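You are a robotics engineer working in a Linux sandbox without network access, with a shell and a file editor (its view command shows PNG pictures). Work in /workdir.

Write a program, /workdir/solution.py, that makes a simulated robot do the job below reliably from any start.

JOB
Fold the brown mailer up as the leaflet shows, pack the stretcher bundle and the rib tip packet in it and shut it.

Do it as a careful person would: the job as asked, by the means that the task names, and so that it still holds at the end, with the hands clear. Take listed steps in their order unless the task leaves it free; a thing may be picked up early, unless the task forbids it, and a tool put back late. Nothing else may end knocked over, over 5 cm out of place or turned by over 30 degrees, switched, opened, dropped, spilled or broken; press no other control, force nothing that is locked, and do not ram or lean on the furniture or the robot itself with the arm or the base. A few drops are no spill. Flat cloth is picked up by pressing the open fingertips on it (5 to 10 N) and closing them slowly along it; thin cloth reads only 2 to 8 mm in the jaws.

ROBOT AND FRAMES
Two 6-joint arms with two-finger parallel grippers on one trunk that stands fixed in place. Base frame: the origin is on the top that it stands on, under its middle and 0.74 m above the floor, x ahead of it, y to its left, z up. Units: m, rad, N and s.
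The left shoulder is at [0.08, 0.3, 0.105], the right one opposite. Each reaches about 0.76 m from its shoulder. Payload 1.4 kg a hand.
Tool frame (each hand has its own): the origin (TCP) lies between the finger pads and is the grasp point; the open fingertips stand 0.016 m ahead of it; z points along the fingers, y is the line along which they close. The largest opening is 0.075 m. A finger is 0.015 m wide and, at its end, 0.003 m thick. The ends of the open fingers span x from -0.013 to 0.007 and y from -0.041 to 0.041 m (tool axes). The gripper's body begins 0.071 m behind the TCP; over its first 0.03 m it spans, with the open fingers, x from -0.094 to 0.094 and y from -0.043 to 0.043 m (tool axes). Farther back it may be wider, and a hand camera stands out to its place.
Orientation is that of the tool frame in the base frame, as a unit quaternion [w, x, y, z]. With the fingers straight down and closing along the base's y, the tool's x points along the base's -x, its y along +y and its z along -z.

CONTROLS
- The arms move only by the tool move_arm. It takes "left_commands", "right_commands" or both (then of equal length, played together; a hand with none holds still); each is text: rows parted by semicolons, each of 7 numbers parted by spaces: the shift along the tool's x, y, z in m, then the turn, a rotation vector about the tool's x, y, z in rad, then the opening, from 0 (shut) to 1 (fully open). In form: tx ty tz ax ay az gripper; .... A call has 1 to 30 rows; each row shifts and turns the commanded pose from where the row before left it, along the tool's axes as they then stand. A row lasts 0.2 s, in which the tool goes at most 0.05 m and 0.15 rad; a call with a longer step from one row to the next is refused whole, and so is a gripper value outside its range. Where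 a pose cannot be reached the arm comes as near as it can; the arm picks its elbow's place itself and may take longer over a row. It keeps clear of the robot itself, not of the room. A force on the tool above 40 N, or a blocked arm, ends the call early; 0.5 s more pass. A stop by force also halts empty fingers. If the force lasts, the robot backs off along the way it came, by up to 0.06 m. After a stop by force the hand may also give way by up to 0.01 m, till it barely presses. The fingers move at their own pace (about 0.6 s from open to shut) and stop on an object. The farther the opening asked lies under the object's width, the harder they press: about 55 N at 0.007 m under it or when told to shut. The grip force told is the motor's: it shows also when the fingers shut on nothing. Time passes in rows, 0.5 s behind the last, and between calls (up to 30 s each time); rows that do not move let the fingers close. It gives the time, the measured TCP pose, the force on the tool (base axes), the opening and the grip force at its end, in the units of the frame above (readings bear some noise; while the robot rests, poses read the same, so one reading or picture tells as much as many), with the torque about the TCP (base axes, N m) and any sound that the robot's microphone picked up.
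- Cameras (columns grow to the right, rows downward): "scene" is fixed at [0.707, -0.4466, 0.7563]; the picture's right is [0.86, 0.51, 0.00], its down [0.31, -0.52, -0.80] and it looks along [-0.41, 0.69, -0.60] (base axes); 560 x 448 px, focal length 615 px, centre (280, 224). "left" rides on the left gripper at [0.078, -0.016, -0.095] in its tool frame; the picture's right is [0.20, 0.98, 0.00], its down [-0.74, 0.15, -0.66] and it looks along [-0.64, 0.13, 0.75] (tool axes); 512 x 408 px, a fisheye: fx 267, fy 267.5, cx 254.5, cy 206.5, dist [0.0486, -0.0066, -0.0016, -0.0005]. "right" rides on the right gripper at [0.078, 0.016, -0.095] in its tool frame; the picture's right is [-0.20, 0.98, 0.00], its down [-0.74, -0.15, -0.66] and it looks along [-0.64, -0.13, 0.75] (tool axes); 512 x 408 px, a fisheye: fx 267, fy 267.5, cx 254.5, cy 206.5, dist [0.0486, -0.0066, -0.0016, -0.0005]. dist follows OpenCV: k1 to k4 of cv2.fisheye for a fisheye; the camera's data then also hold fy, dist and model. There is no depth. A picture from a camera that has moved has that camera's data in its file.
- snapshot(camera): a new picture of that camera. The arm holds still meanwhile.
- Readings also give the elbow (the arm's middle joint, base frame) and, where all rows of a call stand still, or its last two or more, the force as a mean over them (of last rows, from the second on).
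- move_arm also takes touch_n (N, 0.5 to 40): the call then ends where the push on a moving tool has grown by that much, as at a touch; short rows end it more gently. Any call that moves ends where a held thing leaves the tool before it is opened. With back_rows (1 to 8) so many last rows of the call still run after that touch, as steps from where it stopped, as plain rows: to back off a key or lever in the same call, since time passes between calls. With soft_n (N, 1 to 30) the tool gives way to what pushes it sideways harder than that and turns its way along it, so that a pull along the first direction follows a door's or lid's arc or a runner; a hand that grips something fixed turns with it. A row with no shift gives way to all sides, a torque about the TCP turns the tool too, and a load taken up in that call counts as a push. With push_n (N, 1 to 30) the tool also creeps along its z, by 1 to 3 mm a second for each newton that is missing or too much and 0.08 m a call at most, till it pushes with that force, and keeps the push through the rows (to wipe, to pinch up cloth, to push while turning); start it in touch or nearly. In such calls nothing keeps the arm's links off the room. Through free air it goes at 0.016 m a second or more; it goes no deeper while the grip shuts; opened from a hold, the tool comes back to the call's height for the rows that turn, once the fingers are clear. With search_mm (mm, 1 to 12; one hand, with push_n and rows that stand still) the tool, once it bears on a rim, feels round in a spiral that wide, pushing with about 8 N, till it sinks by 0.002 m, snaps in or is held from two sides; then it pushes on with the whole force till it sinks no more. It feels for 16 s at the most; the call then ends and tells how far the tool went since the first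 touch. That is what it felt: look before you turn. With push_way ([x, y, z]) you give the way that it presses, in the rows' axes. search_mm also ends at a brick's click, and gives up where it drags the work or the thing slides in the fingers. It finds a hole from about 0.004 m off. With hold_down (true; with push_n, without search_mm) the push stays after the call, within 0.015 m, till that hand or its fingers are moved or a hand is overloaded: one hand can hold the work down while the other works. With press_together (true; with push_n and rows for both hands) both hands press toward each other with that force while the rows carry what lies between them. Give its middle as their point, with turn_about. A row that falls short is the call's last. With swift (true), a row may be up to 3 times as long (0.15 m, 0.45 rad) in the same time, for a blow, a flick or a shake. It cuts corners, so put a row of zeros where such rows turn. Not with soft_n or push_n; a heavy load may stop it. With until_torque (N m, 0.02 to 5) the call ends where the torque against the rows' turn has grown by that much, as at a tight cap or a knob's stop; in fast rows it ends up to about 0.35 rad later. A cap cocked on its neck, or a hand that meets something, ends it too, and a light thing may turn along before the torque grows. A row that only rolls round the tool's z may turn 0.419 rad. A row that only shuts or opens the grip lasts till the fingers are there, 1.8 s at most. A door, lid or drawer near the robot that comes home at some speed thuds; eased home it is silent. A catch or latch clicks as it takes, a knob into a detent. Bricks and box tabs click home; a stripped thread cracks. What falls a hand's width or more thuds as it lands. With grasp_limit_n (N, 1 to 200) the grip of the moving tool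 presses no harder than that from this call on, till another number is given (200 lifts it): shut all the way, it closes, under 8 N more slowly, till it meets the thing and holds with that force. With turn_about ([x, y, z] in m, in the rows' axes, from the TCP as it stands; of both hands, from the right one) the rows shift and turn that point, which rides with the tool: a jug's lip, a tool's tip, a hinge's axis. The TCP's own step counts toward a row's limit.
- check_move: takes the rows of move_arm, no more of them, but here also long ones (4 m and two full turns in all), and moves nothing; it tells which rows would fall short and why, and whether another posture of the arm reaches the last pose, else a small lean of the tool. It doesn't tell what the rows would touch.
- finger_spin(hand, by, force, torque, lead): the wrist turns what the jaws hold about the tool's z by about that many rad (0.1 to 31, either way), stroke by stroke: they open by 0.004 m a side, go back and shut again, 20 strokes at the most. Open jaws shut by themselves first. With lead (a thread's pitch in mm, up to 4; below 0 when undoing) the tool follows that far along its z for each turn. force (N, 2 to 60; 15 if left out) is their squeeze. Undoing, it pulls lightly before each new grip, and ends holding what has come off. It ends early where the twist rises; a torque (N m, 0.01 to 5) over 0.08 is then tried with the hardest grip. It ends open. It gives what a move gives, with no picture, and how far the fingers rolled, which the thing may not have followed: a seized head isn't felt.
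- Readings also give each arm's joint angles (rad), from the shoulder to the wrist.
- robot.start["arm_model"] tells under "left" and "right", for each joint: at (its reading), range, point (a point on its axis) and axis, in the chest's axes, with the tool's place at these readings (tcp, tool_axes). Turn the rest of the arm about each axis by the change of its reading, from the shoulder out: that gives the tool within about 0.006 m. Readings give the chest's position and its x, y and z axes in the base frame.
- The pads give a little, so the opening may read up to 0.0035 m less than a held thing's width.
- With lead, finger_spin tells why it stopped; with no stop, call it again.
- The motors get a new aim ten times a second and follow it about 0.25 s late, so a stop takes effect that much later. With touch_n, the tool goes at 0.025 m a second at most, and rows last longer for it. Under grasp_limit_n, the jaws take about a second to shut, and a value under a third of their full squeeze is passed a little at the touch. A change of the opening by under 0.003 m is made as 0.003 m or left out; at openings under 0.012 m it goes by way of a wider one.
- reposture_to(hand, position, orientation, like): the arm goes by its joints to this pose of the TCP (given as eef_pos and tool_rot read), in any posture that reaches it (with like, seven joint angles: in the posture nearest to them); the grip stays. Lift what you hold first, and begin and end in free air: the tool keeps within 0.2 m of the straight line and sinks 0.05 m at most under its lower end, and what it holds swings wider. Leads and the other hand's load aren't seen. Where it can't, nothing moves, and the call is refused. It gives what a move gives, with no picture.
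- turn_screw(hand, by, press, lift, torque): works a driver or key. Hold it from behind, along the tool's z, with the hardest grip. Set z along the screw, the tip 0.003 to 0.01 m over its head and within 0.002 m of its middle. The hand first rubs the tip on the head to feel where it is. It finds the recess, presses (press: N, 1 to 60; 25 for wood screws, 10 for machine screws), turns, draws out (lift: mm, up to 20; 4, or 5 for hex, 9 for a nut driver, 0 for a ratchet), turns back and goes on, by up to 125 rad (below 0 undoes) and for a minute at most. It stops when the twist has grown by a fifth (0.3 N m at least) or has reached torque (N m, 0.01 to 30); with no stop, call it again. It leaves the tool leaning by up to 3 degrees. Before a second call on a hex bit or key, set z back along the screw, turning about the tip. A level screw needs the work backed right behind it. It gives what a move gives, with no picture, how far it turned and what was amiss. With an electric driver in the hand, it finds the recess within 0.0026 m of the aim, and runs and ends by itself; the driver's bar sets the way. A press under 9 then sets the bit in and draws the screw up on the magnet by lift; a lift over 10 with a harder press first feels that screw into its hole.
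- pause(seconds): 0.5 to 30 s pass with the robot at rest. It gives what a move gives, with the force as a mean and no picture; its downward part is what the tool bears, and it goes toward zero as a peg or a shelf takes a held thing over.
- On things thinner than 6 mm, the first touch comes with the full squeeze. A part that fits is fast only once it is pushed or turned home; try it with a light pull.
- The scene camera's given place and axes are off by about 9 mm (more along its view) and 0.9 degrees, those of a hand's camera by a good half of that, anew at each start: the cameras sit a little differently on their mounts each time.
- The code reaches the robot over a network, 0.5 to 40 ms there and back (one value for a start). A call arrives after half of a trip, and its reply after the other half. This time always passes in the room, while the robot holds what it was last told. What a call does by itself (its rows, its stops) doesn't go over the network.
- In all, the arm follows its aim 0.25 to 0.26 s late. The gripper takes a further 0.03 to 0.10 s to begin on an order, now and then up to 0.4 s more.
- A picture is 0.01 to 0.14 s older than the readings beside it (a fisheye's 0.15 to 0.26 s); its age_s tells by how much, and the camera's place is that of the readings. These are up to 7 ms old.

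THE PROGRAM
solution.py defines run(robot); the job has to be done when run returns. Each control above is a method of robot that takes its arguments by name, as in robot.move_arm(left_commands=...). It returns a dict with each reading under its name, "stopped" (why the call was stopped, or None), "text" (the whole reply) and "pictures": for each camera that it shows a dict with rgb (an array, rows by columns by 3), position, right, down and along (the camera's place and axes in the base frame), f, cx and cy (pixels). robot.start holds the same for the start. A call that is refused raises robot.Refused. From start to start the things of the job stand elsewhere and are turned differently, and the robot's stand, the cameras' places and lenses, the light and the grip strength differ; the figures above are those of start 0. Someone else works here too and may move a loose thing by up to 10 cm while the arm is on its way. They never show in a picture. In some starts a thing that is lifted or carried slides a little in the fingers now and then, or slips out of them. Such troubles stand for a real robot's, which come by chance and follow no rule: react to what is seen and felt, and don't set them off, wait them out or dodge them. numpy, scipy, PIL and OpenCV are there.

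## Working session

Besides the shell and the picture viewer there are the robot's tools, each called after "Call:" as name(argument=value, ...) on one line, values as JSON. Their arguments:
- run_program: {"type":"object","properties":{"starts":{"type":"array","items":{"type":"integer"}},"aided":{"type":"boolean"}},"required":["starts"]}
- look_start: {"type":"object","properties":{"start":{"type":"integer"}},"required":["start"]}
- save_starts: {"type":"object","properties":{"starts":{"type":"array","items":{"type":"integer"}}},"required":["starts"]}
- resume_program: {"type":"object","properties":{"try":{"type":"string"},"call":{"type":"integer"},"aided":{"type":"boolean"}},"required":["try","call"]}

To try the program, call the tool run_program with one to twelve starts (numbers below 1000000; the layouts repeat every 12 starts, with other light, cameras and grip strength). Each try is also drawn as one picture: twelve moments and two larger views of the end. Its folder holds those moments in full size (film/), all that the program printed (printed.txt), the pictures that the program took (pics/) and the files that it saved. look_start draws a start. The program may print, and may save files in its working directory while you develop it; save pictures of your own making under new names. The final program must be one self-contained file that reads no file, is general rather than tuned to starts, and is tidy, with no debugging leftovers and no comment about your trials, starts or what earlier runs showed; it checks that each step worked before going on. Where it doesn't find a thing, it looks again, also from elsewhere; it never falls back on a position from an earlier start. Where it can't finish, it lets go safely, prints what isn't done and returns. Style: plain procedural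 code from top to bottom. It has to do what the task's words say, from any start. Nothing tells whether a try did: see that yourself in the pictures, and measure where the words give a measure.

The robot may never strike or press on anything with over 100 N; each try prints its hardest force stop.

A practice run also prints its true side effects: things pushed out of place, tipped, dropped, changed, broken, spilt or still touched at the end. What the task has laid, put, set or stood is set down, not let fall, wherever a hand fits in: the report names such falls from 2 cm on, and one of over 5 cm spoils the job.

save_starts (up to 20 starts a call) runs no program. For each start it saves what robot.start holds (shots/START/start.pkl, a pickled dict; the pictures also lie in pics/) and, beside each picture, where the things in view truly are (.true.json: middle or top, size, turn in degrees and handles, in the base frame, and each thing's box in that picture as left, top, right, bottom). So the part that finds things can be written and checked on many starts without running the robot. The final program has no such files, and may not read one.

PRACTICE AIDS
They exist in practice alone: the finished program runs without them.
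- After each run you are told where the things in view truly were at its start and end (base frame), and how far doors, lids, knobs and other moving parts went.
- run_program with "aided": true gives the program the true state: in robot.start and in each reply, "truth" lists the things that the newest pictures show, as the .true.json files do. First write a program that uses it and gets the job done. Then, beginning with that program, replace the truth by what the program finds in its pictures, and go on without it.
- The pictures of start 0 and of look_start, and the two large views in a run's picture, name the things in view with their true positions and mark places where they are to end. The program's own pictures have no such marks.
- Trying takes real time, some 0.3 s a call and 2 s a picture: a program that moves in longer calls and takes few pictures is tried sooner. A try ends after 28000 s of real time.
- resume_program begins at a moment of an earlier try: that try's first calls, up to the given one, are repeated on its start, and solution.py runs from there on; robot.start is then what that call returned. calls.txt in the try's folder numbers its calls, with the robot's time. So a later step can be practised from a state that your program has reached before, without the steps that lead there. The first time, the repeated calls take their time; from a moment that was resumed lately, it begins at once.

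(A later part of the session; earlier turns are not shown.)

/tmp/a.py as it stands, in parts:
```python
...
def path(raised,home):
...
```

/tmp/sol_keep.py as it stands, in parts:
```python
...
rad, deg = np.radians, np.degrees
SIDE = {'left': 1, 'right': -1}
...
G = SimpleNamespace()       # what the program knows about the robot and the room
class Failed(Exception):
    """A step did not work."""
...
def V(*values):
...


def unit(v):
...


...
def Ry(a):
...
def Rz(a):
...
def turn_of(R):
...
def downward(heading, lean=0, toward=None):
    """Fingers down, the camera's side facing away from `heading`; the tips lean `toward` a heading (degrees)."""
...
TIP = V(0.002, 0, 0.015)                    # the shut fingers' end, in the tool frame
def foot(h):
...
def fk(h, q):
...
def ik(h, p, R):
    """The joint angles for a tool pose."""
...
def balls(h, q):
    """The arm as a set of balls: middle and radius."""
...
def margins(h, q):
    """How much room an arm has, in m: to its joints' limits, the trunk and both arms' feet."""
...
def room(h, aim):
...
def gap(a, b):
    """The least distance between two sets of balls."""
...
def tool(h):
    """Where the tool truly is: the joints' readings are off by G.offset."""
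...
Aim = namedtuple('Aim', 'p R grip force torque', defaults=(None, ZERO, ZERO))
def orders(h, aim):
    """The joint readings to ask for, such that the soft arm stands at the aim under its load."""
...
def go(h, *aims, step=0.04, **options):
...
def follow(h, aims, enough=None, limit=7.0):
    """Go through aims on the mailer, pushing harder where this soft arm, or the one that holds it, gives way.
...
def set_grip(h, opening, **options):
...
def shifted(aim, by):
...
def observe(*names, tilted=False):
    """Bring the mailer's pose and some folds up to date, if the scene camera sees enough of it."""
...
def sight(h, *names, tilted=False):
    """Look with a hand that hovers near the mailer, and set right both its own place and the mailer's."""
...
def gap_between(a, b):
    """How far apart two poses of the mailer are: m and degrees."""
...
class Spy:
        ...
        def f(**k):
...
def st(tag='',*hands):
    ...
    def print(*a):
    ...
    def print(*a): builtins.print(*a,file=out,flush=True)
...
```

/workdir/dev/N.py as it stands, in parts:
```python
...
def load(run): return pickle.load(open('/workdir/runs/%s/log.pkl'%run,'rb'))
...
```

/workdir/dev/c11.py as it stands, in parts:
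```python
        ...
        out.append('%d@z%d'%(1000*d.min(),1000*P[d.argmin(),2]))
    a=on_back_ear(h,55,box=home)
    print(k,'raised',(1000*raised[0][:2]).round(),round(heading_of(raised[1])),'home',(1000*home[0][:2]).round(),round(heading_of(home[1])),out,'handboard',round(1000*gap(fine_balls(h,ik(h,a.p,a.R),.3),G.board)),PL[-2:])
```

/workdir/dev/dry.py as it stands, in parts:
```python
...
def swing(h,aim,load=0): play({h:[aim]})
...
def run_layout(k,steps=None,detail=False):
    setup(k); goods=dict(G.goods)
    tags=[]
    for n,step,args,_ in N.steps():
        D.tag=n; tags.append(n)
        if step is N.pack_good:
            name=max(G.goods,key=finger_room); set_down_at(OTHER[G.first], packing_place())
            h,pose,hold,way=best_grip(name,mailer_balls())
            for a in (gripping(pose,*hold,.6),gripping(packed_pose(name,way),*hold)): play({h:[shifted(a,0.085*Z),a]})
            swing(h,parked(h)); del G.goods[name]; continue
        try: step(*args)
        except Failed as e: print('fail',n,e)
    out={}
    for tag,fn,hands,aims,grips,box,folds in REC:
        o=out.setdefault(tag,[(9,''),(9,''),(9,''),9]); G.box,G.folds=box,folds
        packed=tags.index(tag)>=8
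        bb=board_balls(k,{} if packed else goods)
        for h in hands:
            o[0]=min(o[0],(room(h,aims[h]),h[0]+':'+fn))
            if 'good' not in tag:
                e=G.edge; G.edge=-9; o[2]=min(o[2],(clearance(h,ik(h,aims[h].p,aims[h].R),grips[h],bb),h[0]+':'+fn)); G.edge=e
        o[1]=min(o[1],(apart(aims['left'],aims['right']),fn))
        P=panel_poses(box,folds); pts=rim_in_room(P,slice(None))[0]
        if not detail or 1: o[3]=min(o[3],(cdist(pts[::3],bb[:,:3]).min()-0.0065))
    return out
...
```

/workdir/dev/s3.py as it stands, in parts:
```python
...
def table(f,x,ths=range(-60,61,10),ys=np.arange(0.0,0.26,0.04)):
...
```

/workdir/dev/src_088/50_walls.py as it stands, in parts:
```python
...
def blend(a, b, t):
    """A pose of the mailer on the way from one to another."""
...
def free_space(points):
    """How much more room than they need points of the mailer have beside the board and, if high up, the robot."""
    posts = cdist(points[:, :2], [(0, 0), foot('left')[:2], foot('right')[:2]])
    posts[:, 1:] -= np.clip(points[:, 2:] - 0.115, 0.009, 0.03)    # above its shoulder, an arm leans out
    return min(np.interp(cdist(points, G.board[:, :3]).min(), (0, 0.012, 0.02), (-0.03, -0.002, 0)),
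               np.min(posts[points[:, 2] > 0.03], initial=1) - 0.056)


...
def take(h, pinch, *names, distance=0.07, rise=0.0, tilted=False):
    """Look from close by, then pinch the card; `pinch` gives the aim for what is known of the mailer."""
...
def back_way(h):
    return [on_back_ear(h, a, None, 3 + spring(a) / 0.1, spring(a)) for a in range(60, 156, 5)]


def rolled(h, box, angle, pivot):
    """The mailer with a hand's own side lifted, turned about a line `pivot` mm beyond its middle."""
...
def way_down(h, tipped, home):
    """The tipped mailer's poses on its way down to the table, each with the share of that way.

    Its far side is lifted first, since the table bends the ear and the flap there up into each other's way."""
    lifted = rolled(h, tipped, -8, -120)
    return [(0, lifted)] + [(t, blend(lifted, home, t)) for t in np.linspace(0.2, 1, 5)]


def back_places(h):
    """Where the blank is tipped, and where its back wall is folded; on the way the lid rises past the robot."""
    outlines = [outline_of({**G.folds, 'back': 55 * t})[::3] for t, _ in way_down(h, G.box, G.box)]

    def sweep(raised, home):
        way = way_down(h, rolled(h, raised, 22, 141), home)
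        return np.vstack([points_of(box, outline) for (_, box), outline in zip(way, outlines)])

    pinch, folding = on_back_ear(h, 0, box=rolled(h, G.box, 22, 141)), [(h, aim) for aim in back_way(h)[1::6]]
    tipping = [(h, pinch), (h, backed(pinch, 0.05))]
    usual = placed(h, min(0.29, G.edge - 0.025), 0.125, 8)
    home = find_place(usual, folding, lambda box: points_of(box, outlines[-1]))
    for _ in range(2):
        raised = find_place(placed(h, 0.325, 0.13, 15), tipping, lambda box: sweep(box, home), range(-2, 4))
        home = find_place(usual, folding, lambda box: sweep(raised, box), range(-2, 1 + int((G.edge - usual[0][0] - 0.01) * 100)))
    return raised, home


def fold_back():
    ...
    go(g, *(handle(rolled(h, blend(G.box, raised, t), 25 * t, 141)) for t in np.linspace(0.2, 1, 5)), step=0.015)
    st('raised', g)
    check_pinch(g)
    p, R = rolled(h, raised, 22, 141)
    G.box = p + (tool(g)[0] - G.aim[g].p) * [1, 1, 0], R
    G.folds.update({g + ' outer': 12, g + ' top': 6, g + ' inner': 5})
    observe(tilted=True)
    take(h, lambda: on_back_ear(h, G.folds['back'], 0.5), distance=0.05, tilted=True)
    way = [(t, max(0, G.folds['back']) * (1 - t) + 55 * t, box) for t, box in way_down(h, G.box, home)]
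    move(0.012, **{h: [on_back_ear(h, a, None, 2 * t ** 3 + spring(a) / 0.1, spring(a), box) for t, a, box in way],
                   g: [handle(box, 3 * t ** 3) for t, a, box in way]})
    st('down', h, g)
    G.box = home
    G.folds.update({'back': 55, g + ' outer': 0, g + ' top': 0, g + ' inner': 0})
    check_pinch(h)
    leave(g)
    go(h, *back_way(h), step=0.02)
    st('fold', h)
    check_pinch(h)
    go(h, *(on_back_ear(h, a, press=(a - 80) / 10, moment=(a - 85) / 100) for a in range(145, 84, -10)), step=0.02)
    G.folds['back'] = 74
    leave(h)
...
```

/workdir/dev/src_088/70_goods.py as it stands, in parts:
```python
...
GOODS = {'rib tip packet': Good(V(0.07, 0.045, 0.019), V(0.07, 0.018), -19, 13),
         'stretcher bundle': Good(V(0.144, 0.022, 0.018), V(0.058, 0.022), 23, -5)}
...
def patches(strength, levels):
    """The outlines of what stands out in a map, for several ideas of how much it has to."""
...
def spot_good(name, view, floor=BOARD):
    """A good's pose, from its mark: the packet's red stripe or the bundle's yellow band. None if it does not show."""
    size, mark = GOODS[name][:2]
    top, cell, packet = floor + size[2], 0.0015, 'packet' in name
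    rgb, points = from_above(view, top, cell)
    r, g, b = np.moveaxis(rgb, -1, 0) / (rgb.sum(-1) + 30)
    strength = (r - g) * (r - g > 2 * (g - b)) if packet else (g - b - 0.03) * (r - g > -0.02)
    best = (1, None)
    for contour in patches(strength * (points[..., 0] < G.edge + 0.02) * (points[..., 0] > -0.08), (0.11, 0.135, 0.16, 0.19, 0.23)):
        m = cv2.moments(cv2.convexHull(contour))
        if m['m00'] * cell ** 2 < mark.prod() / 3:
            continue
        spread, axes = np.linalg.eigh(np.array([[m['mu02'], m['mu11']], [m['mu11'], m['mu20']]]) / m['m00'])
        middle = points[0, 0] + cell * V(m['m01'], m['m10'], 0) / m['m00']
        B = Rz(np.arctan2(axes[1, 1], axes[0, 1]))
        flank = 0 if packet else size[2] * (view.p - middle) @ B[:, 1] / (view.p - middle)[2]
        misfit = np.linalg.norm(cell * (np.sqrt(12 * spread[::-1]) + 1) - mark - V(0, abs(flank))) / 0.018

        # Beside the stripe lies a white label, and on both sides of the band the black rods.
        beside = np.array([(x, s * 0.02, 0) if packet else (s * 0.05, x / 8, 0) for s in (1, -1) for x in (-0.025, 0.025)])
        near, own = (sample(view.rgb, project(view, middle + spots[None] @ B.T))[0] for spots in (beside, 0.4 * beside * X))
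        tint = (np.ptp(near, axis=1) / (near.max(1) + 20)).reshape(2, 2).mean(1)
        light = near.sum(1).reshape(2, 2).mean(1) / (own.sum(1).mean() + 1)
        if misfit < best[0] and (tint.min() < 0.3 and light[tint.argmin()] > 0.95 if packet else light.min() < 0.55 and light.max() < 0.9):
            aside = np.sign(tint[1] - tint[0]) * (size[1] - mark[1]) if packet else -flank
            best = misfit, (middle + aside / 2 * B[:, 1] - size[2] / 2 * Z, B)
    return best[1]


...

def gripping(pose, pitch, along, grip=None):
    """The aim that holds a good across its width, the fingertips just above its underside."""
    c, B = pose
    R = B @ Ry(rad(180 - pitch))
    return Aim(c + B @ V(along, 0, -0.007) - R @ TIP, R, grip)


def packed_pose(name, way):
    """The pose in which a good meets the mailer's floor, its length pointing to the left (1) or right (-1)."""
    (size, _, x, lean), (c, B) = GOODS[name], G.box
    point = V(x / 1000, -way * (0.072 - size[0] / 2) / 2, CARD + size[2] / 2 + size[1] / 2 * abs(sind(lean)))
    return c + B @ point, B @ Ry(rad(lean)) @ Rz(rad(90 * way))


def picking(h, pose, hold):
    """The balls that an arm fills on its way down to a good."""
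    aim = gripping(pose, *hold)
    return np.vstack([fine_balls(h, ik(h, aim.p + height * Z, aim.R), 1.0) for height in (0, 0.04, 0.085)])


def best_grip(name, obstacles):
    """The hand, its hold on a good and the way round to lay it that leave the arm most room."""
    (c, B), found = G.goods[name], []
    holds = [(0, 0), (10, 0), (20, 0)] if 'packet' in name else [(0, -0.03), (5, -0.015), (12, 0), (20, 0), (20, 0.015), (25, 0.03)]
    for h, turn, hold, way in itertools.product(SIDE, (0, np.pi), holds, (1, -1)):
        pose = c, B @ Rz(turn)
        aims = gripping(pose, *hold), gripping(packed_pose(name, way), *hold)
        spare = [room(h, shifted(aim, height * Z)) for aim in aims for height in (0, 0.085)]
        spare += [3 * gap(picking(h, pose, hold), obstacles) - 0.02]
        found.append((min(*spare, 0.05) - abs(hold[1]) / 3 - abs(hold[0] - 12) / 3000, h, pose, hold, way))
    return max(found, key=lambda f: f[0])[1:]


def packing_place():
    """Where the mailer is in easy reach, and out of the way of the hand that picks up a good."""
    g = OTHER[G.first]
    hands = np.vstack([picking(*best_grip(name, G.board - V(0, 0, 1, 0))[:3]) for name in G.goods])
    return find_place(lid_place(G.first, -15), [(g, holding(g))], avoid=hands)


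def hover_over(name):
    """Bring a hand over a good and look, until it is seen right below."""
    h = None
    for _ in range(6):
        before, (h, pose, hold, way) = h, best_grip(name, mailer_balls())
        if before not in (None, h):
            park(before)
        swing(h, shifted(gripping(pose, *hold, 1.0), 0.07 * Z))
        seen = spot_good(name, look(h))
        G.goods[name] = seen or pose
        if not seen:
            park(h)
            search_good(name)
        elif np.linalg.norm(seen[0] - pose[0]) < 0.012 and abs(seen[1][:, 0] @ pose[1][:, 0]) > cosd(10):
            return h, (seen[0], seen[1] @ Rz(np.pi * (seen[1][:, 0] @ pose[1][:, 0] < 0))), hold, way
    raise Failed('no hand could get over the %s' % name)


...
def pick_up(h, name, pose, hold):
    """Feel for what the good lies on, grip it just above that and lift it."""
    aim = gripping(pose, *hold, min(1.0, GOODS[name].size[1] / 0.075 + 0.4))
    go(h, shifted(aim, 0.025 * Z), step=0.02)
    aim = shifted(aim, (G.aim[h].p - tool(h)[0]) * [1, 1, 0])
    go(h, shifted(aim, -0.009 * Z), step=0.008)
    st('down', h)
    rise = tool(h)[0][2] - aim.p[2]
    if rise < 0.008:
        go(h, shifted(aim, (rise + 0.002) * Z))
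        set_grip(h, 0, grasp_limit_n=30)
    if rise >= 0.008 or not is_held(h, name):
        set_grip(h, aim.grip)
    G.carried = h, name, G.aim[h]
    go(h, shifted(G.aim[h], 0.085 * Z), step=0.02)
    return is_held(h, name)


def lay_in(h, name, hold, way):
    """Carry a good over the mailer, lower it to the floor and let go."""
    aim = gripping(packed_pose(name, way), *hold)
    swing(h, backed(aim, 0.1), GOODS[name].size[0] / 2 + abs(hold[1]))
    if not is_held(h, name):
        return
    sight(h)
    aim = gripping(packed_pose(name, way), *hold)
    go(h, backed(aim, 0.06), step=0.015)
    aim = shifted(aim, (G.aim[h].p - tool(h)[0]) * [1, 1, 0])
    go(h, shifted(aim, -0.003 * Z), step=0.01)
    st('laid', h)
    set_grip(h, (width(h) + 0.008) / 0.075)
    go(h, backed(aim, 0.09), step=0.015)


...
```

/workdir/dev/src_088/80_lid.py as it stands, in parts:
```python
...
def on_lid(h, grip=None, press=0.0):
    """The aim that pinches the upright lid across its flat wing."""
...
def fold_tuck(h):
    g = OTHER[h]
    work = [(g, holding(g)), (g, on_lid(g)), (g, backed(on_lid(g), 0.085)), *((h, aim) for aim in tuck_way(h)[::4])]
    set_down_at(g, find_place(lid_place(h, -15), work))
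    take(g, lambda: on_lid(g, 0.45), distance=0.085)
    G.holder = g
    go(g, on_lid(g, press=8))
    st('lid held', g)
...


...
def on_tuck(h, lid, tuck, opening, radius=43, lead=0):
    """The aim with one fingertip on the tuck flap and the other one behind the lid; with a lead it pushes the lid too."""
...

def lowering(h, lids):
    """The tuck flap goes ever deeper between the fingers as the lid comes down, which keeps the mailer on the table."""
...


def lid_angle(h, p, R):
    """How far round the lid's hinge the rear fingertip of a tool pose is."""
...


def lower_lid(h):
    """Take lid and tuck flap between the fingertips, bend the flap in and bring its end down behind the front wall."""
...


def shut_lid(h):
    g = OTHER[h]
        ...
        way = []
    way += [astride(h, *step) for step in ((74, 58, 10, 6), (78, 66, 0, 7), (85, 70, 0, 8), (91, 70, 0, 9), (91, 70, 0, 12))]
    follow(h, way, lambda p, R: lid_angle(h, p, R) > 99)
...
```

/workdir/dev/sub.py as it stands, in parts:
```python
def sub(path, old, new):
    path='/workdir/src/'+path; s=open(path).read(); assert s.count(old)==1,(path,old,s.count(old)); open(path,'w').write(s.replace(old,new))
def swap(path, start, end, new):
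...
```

```bash
cd /workdir/dev && cat > c20.py <<'E'
import sys; sys.path.insert(0,'/workdir/dev')
from N import *
np.set_printoptions(linewidth=220,suppress=True,precision=3)
h='left'
rows=pickle.load(open('/tmp/rows.pkl','rb'))
def plate(p,R):
    P=p+np.array([(0,41,3),(0,-41,3),(-18,21,-70),(-18,-21,-70)])/1000@R.T
    return (np.linalg.norm(P-np.clip(P,V(.06,.235,.028),V(.06,.365,.028)),axis=1)-V(.058,.058,.1,.1)).min()
for (p,R),bad in rows:
    if bad and plate(p,R)>0.009:
        q=ik(h,p,R); b=balls(h,q); g=np.linalg.norm(b[:,:2],axis=1)-b[:,3]-0.045
        print(p,'plate',round(1000*plate(p,R)),'margins',(1000*margins(h,q)[12:14]).round(),'ball',g.argmin(),'z',b[g.argmin(),2].round(3))
for run,ns in (('088_start61',(352,356)),('088_start85',(290,294)),('088_start73',(304,305)),('088_start169',(340,))):
    for e in load(run)['log']:
        if e['n'] in ns: print(run,e['n'],round(1000*plate(*e['command'][h])))
E
python3 c20.py
```

```text
[0.049 0.088 0.02 ] plate 51 margins [11. 90.] ball 9 z 0.101
[0.041 0.074 0.06 ] plate 67 margins [-11.  84.] ball 5 z 0.23
[0.115 0.094 0.02 ] plate 80 margins [-5. 26.] ball 4 z 0.246
[0.084 0.103 0.02 ] plate 57 margins [-14.   6.] ball 8 z 0.105
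[0.063 0.08  0.02 ] plate 80 margins [ 4. 33.] ball 9 z 0.104
[0.021 0.141 0.02 ] plate 20 margins [-13. -10.] ball 5 z 0.171
[0.074 0.084 0.02 ] plate 78 margins [12. 33.] ball 4 z 0.257
[0.112 0.081 0.02 ] plate 85 margins [ 7. 46.] ball 8 z 0.101
[0.026 0.087 0.02 ] plate 46 margins [ 0. -6.] ball 8 z 0.11
[0.035 0.122 0.14 ] plate 79 margins [-1. 59.] ball 5 z 0.275
[0.106 0.079 0.02 ] plate 71 margins [-11.  35.] ball 8 z 0.109
[0.057 0.11  0.02 ] plate 45 margins [-12.  -5.] ball 5 z 0.194
[0.026 0.114 0.02 ] plate 9 margins [-1. 16.] ball 5 z 0.197
[0.025 0.106 0.02 ] plate 35 margins [-8. 69.] ball 5 z 0.173
[0.061 0.073 0.02 ] plate 59 margins [ 9. 16.] ball 5 z 0.21
[0.054 0.07  0.06 ] plate 87 margins [-6. 54.] ball 9 z 0.146
[0.07  0.074 0.02 ] plate 54 margins [-10.  51.] ball 5 z 0.209
[0.055 0.112 0.02 ] plate 49 margins [-0. -4.] ball 5 z 0.183
[0.015 0.122 0.14 ] plate 87 margins [ 1. 34.] ball 5 z 0.291
[0.016 0.082 0.06 ] plate 65 margins [ 6. 78.] ball 9 z 0.139
[0.067 0.071 0.02 ] plate 83 margins [ 4. 44.] ball 9 z 0.105
[0.002 0.08  0.06 ] plate 69 margins [-3. 83.] ball 9 z 0.136
[0.038 0.088 0.02 ] plate 48 margins [-4. 78.] ball 5 z 0.188
[0.018 0.08  0.14 ] plate 104 margins [-14.  84.] ball 5 z 0.3
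[0.046 0.071 0.02 ] plate 36 margins [ 8. 63.] ball 9 z 0.092
[0.021 0.105 0.02 ] plate 32 margins [-13.  50.] ball 5 z 0.192
[0.033 0.074 0.02 ] plate 20 margins [22. 10.] ball 13 z 0.025
[0.053 0.101 0.14 ] plate 83 margins [ 4. 63.] ball 5 z 0.272
[0.075 0.077 0.02 ] plate 85 margins [ 5. 32.] ball 8 z 0.104
[0.009 0.085 0.02 ] plate 26 margins [24. 57.] ball 13 z 0.024
[0.053 0.078 0.02 ] plate 59 margins [-6. 97.] ball 5 z 0.178
[0.048 0.103 0.14 ] plate 88 margins [-3. 75.] ball 5 z 0.26
[0.058 0.075 0.02 ] plate 77 margins [ 1. 52.] ball 9 z 0.104
[0.109 0.136 0.02 ] plate 11 margins [ 9. 30.] ball 5 z 0.182
[0.022 0.144 0.14 ] plate 73 margins [17. 21.] ball 5 z 0.284
[0.024 0.075 0.02 ] plate 39 margins [-13.  54.] ball 5 z 0.205
[0.07 0.07 0.02] plate 70 margins [-8. 38.] ball 5 z 0.204
[0.023 0.083 0.02 ] plate 25 margins [-6. 24.] ball 5 z 0.2
[0.164 0.192 0.02 ] plate 9 margins [93. 12.] ball 8 z 0.104
[0.024 0.083 0.14 ] plate 106 margins [ 1. 86.] ball 9 z 0.213
[0.029 0.1   0.14 ] plate 93 margins [-3. 62.] ball 9 z 0.215
[0.17  0.424 0.02 ] plate 9 margins [342.   1.] ball 0 z 0.332
088_start61 352 -6
088_start61 356 -1
088_start85 290 -2
088_start85 294 -3
088_start73 304 -6
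088_start73 305 -5
088_start169 340 -8
```

```bash
cd /workdir && cat > dev/x3.py <<'E'

def run(robot):
    G.robot=robot; G.reply=robot.start; h='left'
    p0,R0=V(0.2,0.16,0.16),downward(-45)
    x,y,z,w=Rotation.from_matrix(R0).as_quat().tolist()
    G.reply=robot.reposture_to(hand=h,position=p0.tolist(),orientation=[w,x,y,z])
    for real in (1.0,0.3):
      robot.move_arm(left_commands='0 0 0 0 0 0 %f'%real)
      for heading,lean,toward in ((0,0,0),(0,12,0),(180,12,180),(180,0,0)):
        for grip in (0.3,1.0):
            res=[]
            for x in (0.06,0.09):
              for y in (0.15,0.145,0.14,0.135,0.13,0.125,0.12):
                p,R=V(x,y,0.02),downward(heading+(-1 if heading==0 else 1),lean,toward)
                poses=[(V(.15,.11,.14),downward(-90)),(V(.12,.11,.14),R),(p+0.1*Z,R),(p,R)]
                rows=[];c,C=p0,R0
                for b,B in poses: rows.append(' '.join('%.6f'%v for v in [*C.T@(b-c),*turn_of(C.T@B),grip])); c,C=b,B
                t=robot.check_move(left_commands=';'.join(rows))['text']
                m=re.search(r'row (\d): (\w+ \w+).*?short by ([\d.]+)',t); res.append('%s%s:%s'%(m[1],m[2][0],m[3][2:]) if m else 'ok')
            print(real,heading,lean,grip,' '.join(res))
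E
dev/mk dev/x3.py
```

```text
(no output)
```

Call:
run_program(starts=[61], aided=true)

```text
start 61: the program ran to its end; ended at 9 s after 227 calls; force stops 0; side effects: none; picture: runs/090_start61/film.png
truly, at the start (base frame, m): brown mailer middle [0.209, -0.174, 0.002], turned 92.0 degrees; stretcher bundle middle [0.059, 0.146, 0.018], turned -179.0 degrees; brown mailer inside top [0.205, -0.174, 0.003], turned 92.0 degrees; rib tip packet middle [0.202, 0.144, 0.019], turned 92.0 degrees; brown mailer left front ear middle [0.298, -0.292, 0.002], turned to -0.0 degrees (shut 90.0, open 0.0); brown mailer front wall middle [0.294, -0.171, 0.002], turned to -0.0 degrees (shut 90.0, open 0.0); brown mailer left outer wall middle [0.214, -0.306, 0.002], turned to -0.0 degrees (shut 90.0, open 0.0); brown mailer left wall top middle [0.215, -0.341, 0.002], turned to 0.0 degrees (shut 90.0, open 0.0); brown mailer left inner wall middle [0.216, -0.375, 0.002], turned to 0.0 degrees (shut 90.0, open 0.0); brown mailer left back ear middle [0.129, -0.298, 0.002], turned to 0.0 degrees (shut 90.0, open 0.0); brown mailer right front ear middle [0.289, -0.05, 0.002], turned to -0.0 degrees (shut 90.0, open 0.0); brown mailer back wall middle [0.124, -0.177, 0.002], turned to -0.0 degrees (shut 90.0, open 0.0); brown mailer right outer wall middle [0.205, -0.041, 0.002], turned to -0.0 degrees (shut 90.0, open 0.0); goods board middle [0.104, 0.146, 0.005], turned 89.0 degrees; brown mailer right inner wall middle [0.202, 0.028, 0.002], turned to 0.0 degrees (shut 90.0, open 0.0); brown mailer right wall top middle [0.203, -0.006, 0.002], turned to 0.0 degrees (shut 90.0, open 0.0)
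truly, at the end (base frame, m): brown mailer middle [0.209, -0.174, 0.002], turned 92.0 degrees; stretcher bundle middle [0.059, 0.146, 0.018], turned -179.0 degrees; brown mailer inside top [0.205, -0.174, 0.003], turned 92.0 degrees; rib tip packet middle [0.202, 0.144, 0.019], turned 92.0 degrees; brown mailer left front ear middle [0.298, -0.292, 0.002], turned to -0.0 degrees (shut 90.0, open 0.0); goods board middle [0.104, 0.146, 0.005], turned 89.0 degrees; brown mailer front wall middle [0.294, -0.171, 0.002], turned to -0.0 degrees (shut 90.0, open 0.0); brown mailer right inner wall middle [0.202, 0.028, 0.002], turned to 0.0 degrees (shut 90.0, open 0.0); brown mailer left outer wall middle [0.214, -0.306, 0.002], turned to -0.0 degrees (shut 90.0, open 0.0); brown mailer left wall top middle [0.215, -0.341, 0.002], turned to 0.0 degrees (shut 90.0, open 0.0); brown mailer right wall top middle [0.203, -0.006, 0.002], turned to 0.0 degrees (shut 90.0, open 0.0); brown mailer left inner wall middle [0.216, -0.375, 0.002], turned to 0.0 degrees (shut 90.0, open 0.0); brown mailer right outer wall middle [0.205, -0.041, 0.002], turned to -0.0 degrees (shut 90.0, open 0.0); brown mailer right front ear middle [0.289, -0.05, 0.002], turned to -0.0 degrees (shut 90.0, open 0.0); brown mailer right back ear middle [0.121, -0.055, 0.002], turned to 0.0 degrees (shut 90.0, open 0.0); brown mailer left back ear middle [0.129, -0.298, 0.002], turned to 0.0 degrees (shut 90.0, open 0.0)
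truly, parts that move: brown mailer left front ear turns from 90 (shut) to 0 (open) degrees: -0 at the start, -0 to -0 on the way, -0 at the end; brown mailer front wall turns from 90 (shut) to 0 (open) degrees: -0 at the start, -0 to -0 on the way, -0 at the end; brown mailer left outer wall turns from 90 (shut) to 0 (open) degrees: -0 at the start, -0 to -0 on the way, -0 at the end; brown mailer left wall top turns from 90 (shut) to 0 (open) degrees: 0 at the start, 0 to 0 on the way, 0 at the end; brown mailer left inner wall turns from 90 (shut) to 0 (open) degrees: 0 at the start, 0 to 0 on the way, 0 at the end; brown mailer left back ear turns from 90 (shut) to 0 (open) degrees: 0 at the start, 0 to 0 on the way, 0 at the end; brown mailer right front ear turns from 90 (shut) to 0 (open) degrees: -0 at the start, -0 to -0 on the way, -0 at the end; brown mailer back wall turns from 90 (shut) to 0 (open) degrees: -0 at the start, -0 to -0 on the way, -0 at the end
1.0 0 0 0.3 4t:055 4t:054 4t:026 4t:014 ok ok ok 4t:042 4t:021 4t:008 ok ok ok ok
1.0 0 0 1.0 4t:055 4t:054 4t:026 4t:014 ok ok ok 4t:042 4t:021 4t:008 ok ok ok ok
1.0 0 12 0.3 4t:056 4t:055 4t:026 4t:014 ok ok ok 4t:04 4t:026 4t:016 4t:006 ok ok ok
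1.0 0 12 1.0 4t:056 4t:055 4t:026 4t:014 ok ok ok 4t:04 4t:026 4t:016 4t:006 ok ok ok
1.0 180 12 0.3 4t:056 4t:055 4t:028 4t:014 ok ok ok 4t:053 4t:037 4t:021 4t:006 ok ok ok
1.0 180 12 1.0 4t:056 4t:055 4t:028 4t:014 ok ok ok 4t:053 4t:037 4t:021 4t:006 ok ok ok
1.0 180 0 0.3 4t:055 4t:054 4t:026 4t:014 ok ok ok 4t:049 4t:039 4t:027 4t:014 ok ok ok
1.0 180 0 1.0 4t:055 4t:054 4t:026 4t:014 ok ok ok 4t:049 4t:039 4t:027 4t:014 ok ok ok
0.3 0 0 0.3 ok ok ok ok ok ok ok ok ok ok ok ok ok ok
0.3 0 0 1.0 ok ok ok ok ok ok ok ok ok ok ok ok ok ok
0.3 0 12 0.3 ok ok ok ok ok ok ok ok ok ok ok ok ok ok
0.3 0 12 1.0 ok ok ok ok ok ok ok ok ok ok ok ok ok ok
0.3 180 12 0.3 ok ok ok ok ok ok ok ok ok ok ok ok ok ok
0.3 180 12 1.0 ok ok ok ok ok ok ok ok ok ok ok ok ok ok
0.3 180 0 0.3 ok ok ok ok ok ok ok ok ok ok ok ok ok ok
0.3 180 0 1.0 ok ok ok ok ok ok ok ok ok ok ok ok ok ok
```

```bash
cd /workdir/dev && python3 - <<'E'
from sub import *
g='70_goods.py'
sub(g,"""    best = (1, None)
    for contour in patches(strength * (points[..., 0] < G.edge + 0.02) * (points[..., 0] > -0.08), (0.11, 0.135, 0.16, 0.19, 0.23)):
""","""    in_plain_view = (unit(view.p - points)[..., 2] > 0.4) & (points[..., 0] < G.edge + 0.02) & (points[..., 0] > -0.08)
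    best = (1, None)
    for contour in patches(strength * in_plain_view, (0.11, 0.135, 0.16, 0.19, 0.23)):
""")
sub(g,"""        if misfit < best[0] and (tint.min() < 0.3 and light[tint.argmin()] > 0.95 if packet else light.min() < 0.55 and light.max() < 0.9):
""","""        alike = tint.min() < 0.3 and light[tint.argmin()] > 0.95 if packet else light.min() < 0.55 and light.max() < 0.9
        if alike and misfit < best[0] and middle[0] < G.edge - 0.005:
""")
swap(g,"def gripping(","def packed_pose",'''# How a hand takes a good: its pitch (degrees), its place along the good and the open fingers' gap on either side (m).
Hold = namedtuple('Hold', 'pitch along gap')


def gripping(pose, hold, grip=None):
    """The aim that holds a good across its width, the fingertips just above its underside."""
    c, B = pose
    R = B @ Ry(rad(180 - hold.pitch))
    return Aim(c + B @ V(hold.along, 0, -0.007) - R @ TIP, R, grip)


def opening_for(name, hold):
    return min(1.0, (GOODS[name].size[1] + 2 * hold.gap) / 0.075)


def plate_room(h, aim):
    """How much more room than the robot asks for the open fingers have beside their arm's base plate."""
    p, R = fk(h, orders(h, aim))
    fingers = p + np.outer((-1, 1), (0.004 + 0.0375 * aim.grip) * R[:, 1]) - foot(h) * [1, 1, 0] - 0.028 * Z
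    return np.linalg.norm(np.maximum(np.abs(fingers) - (0.01, 0.065, 0), 0), axis=1).min() - 0.062


''')
sub(g,"    aim = gripping(pose, *hold)\n    return np.vstack","    aim = gripping(pose, hold)\n    return np.vstack")
swap(g,"    holds = [(0, 0), (10, 0)","def packing_place",'''    places = [(0, 0), (10, 0), (20, 0)]
    if 'bundle' in name:
        places += [(0, -0.03), (12, -0.03), (5, -0.015), (20, 0.015), (25, 0.03)]
    holds = [Hold(*place, gap) for place in places for gap in (0.015, 0.011, 0.007)]
    for h, turn, hold, way in itertools.product(SIDE, (0, np.pi), holds, (1, -1)):
        pose = c, B @ Rz(turn)
        aims = gripping(pose, hold, opening_for(name, hold)), gripping(packed_pose(name, way), hold)
        spare = [room(h, shifted(aim, height * Z)) for aim in aims for height in (0, 0.085)]
        spare += [3 * gap(picking(h, pose, hold), obstacles) - 0.02, 3 * plate_room(h, aims[0]) - 0.005]
        found.append((min(*spare, 0.05) - abs(hold.along) / 4 - abs(hold.pitch - 12) / 3000 + hold.gap, h, pose, hold, way))
    return max(found, key=lambda f: f[0])[1:]


''')
sub(g,"shifted(gripping(pose, *hold, 1.0), 0.07 * Z)","shifted(gripping(pose, hold, 1.0), 0.07 * Z)")
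sub(g,"""    aim = gripping(pose, *hold, min(1.0, GOODS[name].size[1] / 0.075 + 0.4))
    go(h, shifted(aim, 0.025 * Z), step=0.02)
    aim = shifted(aim, (G.aim[h].p - tool(h)[0]) * [1, 1, 0])
""","""    aim = gripping(pose, hold, opening_for(name, hold))
    set_grip(h, aim.grip)
    go(h, shifted(aim, 0.025 * Z), step=0.02)
    aim = shifted(aim, np.clip(G.aim[h].p - tool(h)[0], -0.006, 0.006) * [1, 1, 0])
""")
s=open('/workdir/src/'+g).read().replace("way), *hold)","way), hold)").replace("abs(hold[1]))","abs(hold.along))"); open('/workdir/src/'+g,'w').write(s)

w='50_walls.py'
sub(w,"""    posts[:, 1:] -= np.clip(points[:, 2:] - 0.115, 0.009, 0.03)    # above its shoulder, an arm leans out
""","""    posts[:, 1:] -= np.interp(points[:, 2:], (0.05, 0.08), (0.009, 0.028))      # the shoulders stand out
""")
sub(w,'''    """The tipped mailer's poses on its way down to the table, each with the share of that way.

    Its far side is lifted first, since the table bends the ear and the flap there up into each other's way."""
    lifted = rolled(h, tipped, -8, -120)
    return [(0, lifted)] + [(t, blend(lifted, home, t)) for t in np.linspace(0.2, 1, 5)]
''','''    """The tipped mailer's poses on its way down to the table, each with the share of that way.

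    Its far side is lifted first, since the table bends the ear and the flap there up into each other's way.
    It keeps its distance from the robot until the lid has risen."""
    lifted = rolled(h, tipped, -8, -120)
    way = [(t, blend(lifted, home, t)) for t in np.linspace(0, 1, 6)]
    return [(t, (p + (t - t ** 3) * max(0, lifted[0][0] - home[0][0]) * X, R)) for t, (p, R) in way]
''')
s=open('/workdir/src/'+w).read()
s=s.replace("'back': 55 * t}","'back': 62 * t}").replace("+ 55 * t, box)","+ 62 * t, box)").replace("G.folds.update({'back': 55,","G.folds.update({'back': 62,").replace("for a in range(60, 156, 5)]","for a in range(65, 156, 5)]").replace("back_way(h)[1::6]","back_way(h)[::6]")
open('/workdir/src/'+w,'w').write(s)

l='80_lid.py'
sub(l,"take(g, lambda: on_lid(g, 0.45), distance=0.085)","take(g, lambda: on_lid(g, 0.9), distance=0.085)")
swap(l,"def lowering(","def lid_angle",'''def lowering(h, lids, deepest=115):
    """The tuck flap goes ever deeper between the fingers as the lid comes down, which keeps the mailer on the table."""
    return [on_tuck(h, lid, np.interp(lid, (5, 52), (92, deepest)), 52 if lid < 40 else 49, lead=6) for lid in lids]


''')
swap(l,"def lower_lid(","def shut_lid",'''def allow_for_sliding(lid):
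    """Look whether the mailer has slid under the hand on its lid; as that hides much of it, only a clear shift counts."""
    box = G.box
    G.folds.update(lid=lid, tuck=110)
    if not observe('lid', 'tuck') or not 0.01 < gap_between(box, G.box)[0] < 0.05:
        G.box = box


def lower_lid(h):
    """Take lid and tuck flap between the fingertips, bend the flap in and bring its end down behind the front wall."""
    def is_in(p, R):
        return lid_angle(h, p, R) > 67

    swing(h, shifted(on_tuck(h, G.folds['lid'], 50, 60, 47), 0.03 * Z))
    sight(h, 'tuck')
    lids = np.linspace(G.folds['lid'], np.clip(G.folds['lid'], 4, 34), 4)
    go(h, *(on_tuck(h, *step) for step in zip(lids, (50, 65, 80, 92), (60, 60, 60, 56), (47, 47, 46, 44))), step=0.008)
    st('arc', h)
    follow(h, lowering(h, np.arange(lids[-1] + 4, 45, 6)))
    allow_for_sliding(42)
    for deepest in (115, 123, 130):
        if follow(h, lowering(h, (46, 52, 58, 62, 65, 65), deepest), is_in):
            return
        allow_for_sliding(62)
        if is_in(*tool(h)):
            return
    raise Failed('the lid did not come down')


''')
sub(l,"(91, 70, 0, 9), (91, 70, 0, 12))]","(91, 70, 0, 10), (91, 70, 0, 14), (91, 70, 0, 18))]")
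E
sed -i 's/gripping(pose,\*hold,.6),gripping(packed_pose(name,way),\*hold)/gripping(pose,hold,.6),gripping(packed_pose(name,way),hold)/' dry.py; cat c3.py; sed -i "s/55\*t/62*t/; s/on_back_ear(h,55/on_back_ear(h,62/" c11.py; python3 c11.py; grep -n "on_tuck\|lowering" ../src/80_lid.py | head -20
```

```text
from dry import *
import N
def show(k,shift=ZERO):
    setup(k); G.folds={n:0 if 'wing' in n or n in('lid','tuck','bottom') else 90 for n in PANELS}
    G.box=placed(OTHER[G.first],0.26,0.03,15); s=''
    c,B=G.goods['rib tip packet']; G.goods['rib tip packet']=c+shift,B
    for _ in range(2):
        D.tag='the x'; PL.clear(); G.box=packing_place(); name=max(G.goods,key=finger_room); h,pose,hold,way=best_grip(name,mailer_balls())
        aims=gripping(pose,*hold),gripping(packed_pose(name,way),*hold)
        s+=' | %s fr%d box %d,%d,%d %s %s way %d room %s gap %d'%(name[:3],1000*finger_room(name),*(1000*G.box[0][:2]),heading_of(G.box[1]),h[0],hold,way,[round(1000*room(h,shifted(a,z*Z))) for a in aims for z in(0,.085)],1000*gap(picking(h,pose,hold),mailer_balls()))
        del G.goods[name]
    print(k,s)
for k in range(12): show(k)
show(1,V(-.03,.005,0)); show(10,V(-.03,0,0))
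0 raised [335. 120.] 20 home [290. 125.] 8 ['105@z35', '93@z57', '86@z79', '87@z99', '93@z117', '102@z126'] handboard 487 ['back 10,-10,5:-17', 'back 10,-10,5:-17']
1 raised [ 335. -130.] -20 home [ 282. -125.] -13 ['96@z35', '88@z57', '85@z79', '86@z99', '90@z115', '94@z126'] handboard 10 ['back 10,0,-5:-14', 'back 10,0,-5:-14']
2 raised [335. 120.] 20 home [290. 125.] 8 ['105@z35', '93@z57', '86@z79', '87@z99', '93@z117', '102@z126'] handboard 420 ['back 10,-10,5:-17', 'back 10,-10,5:-17']
5 raised [335. 120.] 20 home [275. 125.] 8 ['105@z35', '93@z57', '85@z79', '84@z99', '87@z115', '89@z126'] handboard 459 ['back 10,-10,5:-17', 'back 10,-10,5:-17']
10 raised [ 355. -110.] -15 home [ 290. -165.] 2 ['110@z35', '93@z58', '89@z80', '86@z148', '84@z176', '89@z194'] handboard 6 ['back 30,20,0:-36', 'back 0,-40,10:-45']
108:def on_tuck(h, lid, tuck, opening, radius=43, lead=0):
116:def lowering(h, lids, deepest=115):
118:    return [on_tuck(h, lid, np.interp(lid, (5, 52), (92, deepest)), 52 if lid < 40 else 49, lead=6) for lid in lids]
142:    swing(h, shifted(on_tuck(h, G.folds['lid'], 50, 60, 47), 0.03 * Z))
145:    go(h, *(on_tuck(h, *step) for step in zip(lids, (50, 65, 80, 92), (60, 60, 60, 56), (47, 47, 46, 44))), step=0.008)
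147:    follow(h, lowering(h, np.arange(lids[-1] + 4, 45, 6)))
150:        if follow(h, lowering(h, (46, 52, 58, 62, 65, 65), deepest), is_in):
161:        work = [(g, holding(g)), (h, on_tuck(h, 0, 50, 60)), (h, *lowering(h, [65])), (h, astride(h, 91, 70, 0, 0))]
```

```bash
cd /workdir/dev && sed -i 's/placed(h, 0.325, 0.13, 15), tipping, lambda box: sweep(box, home), range(-2, 4))/placed(h, 0.34, 0.125, 15), tipping, lambda box: sweep(box, home), range(-2, 3))/' ../src/50_walls.py && python3 c11.py && sed -i 's/gripping(pose,\*hold),gripping(packed_pose(name,way),\*hold)/gripping(pose,hold,opening_for(name,hold)),gripping(packed_pose(name,way),hold)/; s/h\[0\],hold,way,/h[0],(tuple(hold),round(1000*plate_room(h,aims[0]))),way,/' c3.py && time python3 c3.py
```

```text
0 raised [340. 125.] 15 home [290. 125.] 8 ['89@z35', '83@z57', '83@z81', '88@z101', '96@z117', '102@z126'] handboard 487 ['back 0,0,0:-4', 'back 0,0,0:-4']
1 raised [ 340. -125.] -15 home [ 282. -125.] -13 ['89@z35', '85@z58', '85@z80', '89@z100', '93@z115', '94@z126'] handboard 10 ['back 10,0,-5:-14', 'back 10,0,-5:-14']
2 raised [340. 125.] 15 home [290. 125.] 8 ['89@z35', '83@z57', '83@z81', '88@z101', '96@z117', '102@z126'] handboard 420 ['back 0,0,0:-4', 'back 0,0,0:-4']
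5 raised [340. 125.] 20 home [275. 125.] 8 ['103@z35', '91@z57', '86@z79', '86@z99', '89@z115', '89@z126'] handboard 459 ['back 0,0,5:-10', 'back 0,0,5:-10']
10 raised [ 360. -115.] -15 home [ 290. -165.] 2 ['109@z35', '95@z58', '92@z80', '86@z148', '85@z176', '89@z194'] handboard 6 ['back 20,10,0:-22', 'back 0,-40,10:-45']
0  | rib fr4 box 270,0,-14 l ((20, 0, 0.015), 171) way -1 room [129, 128, 138, 57] gap 255 | str fr4 box 270,0,-14 l ((10, 0, 0.015), 100) way -1 room [67, 54, 178, 98] gap 261
1  | rib fr4 box 252,-100,29 r ((20, 0, 0.015), 321) way 1 room [83, 83, 110, 26] gap 19 | str fr4 box 252,-20,14 l ((10, 0, 0.007), 5) way -1 room [13, 13, 166, 98] gap 25
2  | rib fr4 box 270,0,-14 l ((10, 0, 0.015), 39) way -1 room [19, 19, 105, 25] gap 238 | str fr4 box 270,0,-14 l ((10, 0, 0.015), 168) way -1 room [101, 101, 178, 98] gap 292
3  | rib fr4 box 270,0,-14 l ((20, 0, 0.015), 217) way -1 room [131, 50, 138, 57] gap 307 | str fr4 box 270,0,-14 l ((0, 0, 0.015), 116) way -1 room [51, 51, 138, 58] gap 277
4  | rib fr4 box 270,0,-14 l ((10, 0, 0.015), 79) way -1 room [2, 2, 105, 25] gap 245 | str fr4 box 270,0,-14 l ((10, 0, 0.015), 151) way -1 room [112, 97, 178, 98] gap 289
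5  | rib fr4 box 245,0,-14 l ((20, 0, 0.015), 33) way -1 room [54, 54, 150, 69] gap 191 | str fr4 box 245,0,-14 l ((10, 0, 0.015), 200) way -1 room [119, 100, 155, 104] gap 304
6  | rib fr4 box 270,0,-14 l ((10, 0, 0.015), 55) way -1 room [23, 23, 105, 25] gap 222 | str fr4 box 270,0,-14 l ((10, 0, 0.015), 170) way -1 room [113, 100, 178, 98] gap 289
7  | rib fr4 box 270,0,-14 l ((20, 0, 0.015), 126) way -1 room [90, 90, 138, 57] gap 210 | str fr4 box 270,0,-14 l ((10, 0, 0.015), 51) way -1 room [68, 68, 178, 98] gap 235
8  | rib fr4 box 270,0,-14 l ((20, 0, 0.015), 206) way -1 room [130, 130, 138, 57] gap 232 | str fr4 box 270,0,-14 l ((10, 0, 0.015), 150) way -1 room [114, 60, 178, 98] gap 282
9  | rib fr4 box 270,0,-14 l ((20, 0, 0.015), 204) way -1 room [133, 52, 138, 57] gap 291 | str fr4 box 270,0,-14 l ((0, 0, 0.015), 100) way -1 room [21, 21, 138, 58] gap 228
10  | rib fr4 box 270,-30,29 l ((10, 0, 0.015), 101) way -1 room [67, 67, 155, 86] gap 27 | str fr4 box 280,-10,-4 l ((10, 0, 0.011), 8) way -1 room [17, 17, 175, 95] gap 25
11  | rib fr4 box 270,0,-14 l ((10, 0, 0.015), 101) way -1 room [19, 19, 105, 25] gap 255 | str fr4 box 270,0,-14 l ((10, 0, 0.015), 168) way -1 room [129, 95, 178, 98] gap 293
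1  | str fr4 box 242,-90,34 l ((10, 0, 0.007), 5) way -1 room [13, 13, 130, 56] gap 66 | rib fr4 box 242,-90,34 r ((20, 0, 0.015), 321) way 1 room [59, 59, 106, 22] gap 20
10  | str fr4 box 280,-90,19 l ((10, 0, 0.011), 8) way -1 room [17, 17, 133, 45] gap 48 | rib fr4 box 250,-20,24 l ((10, 0, 0.015), 75) way -1 room [37, 37, 137, 89] gap 23
real	0m32.225s
user	0m30.135s
sys	0m2.276s
```

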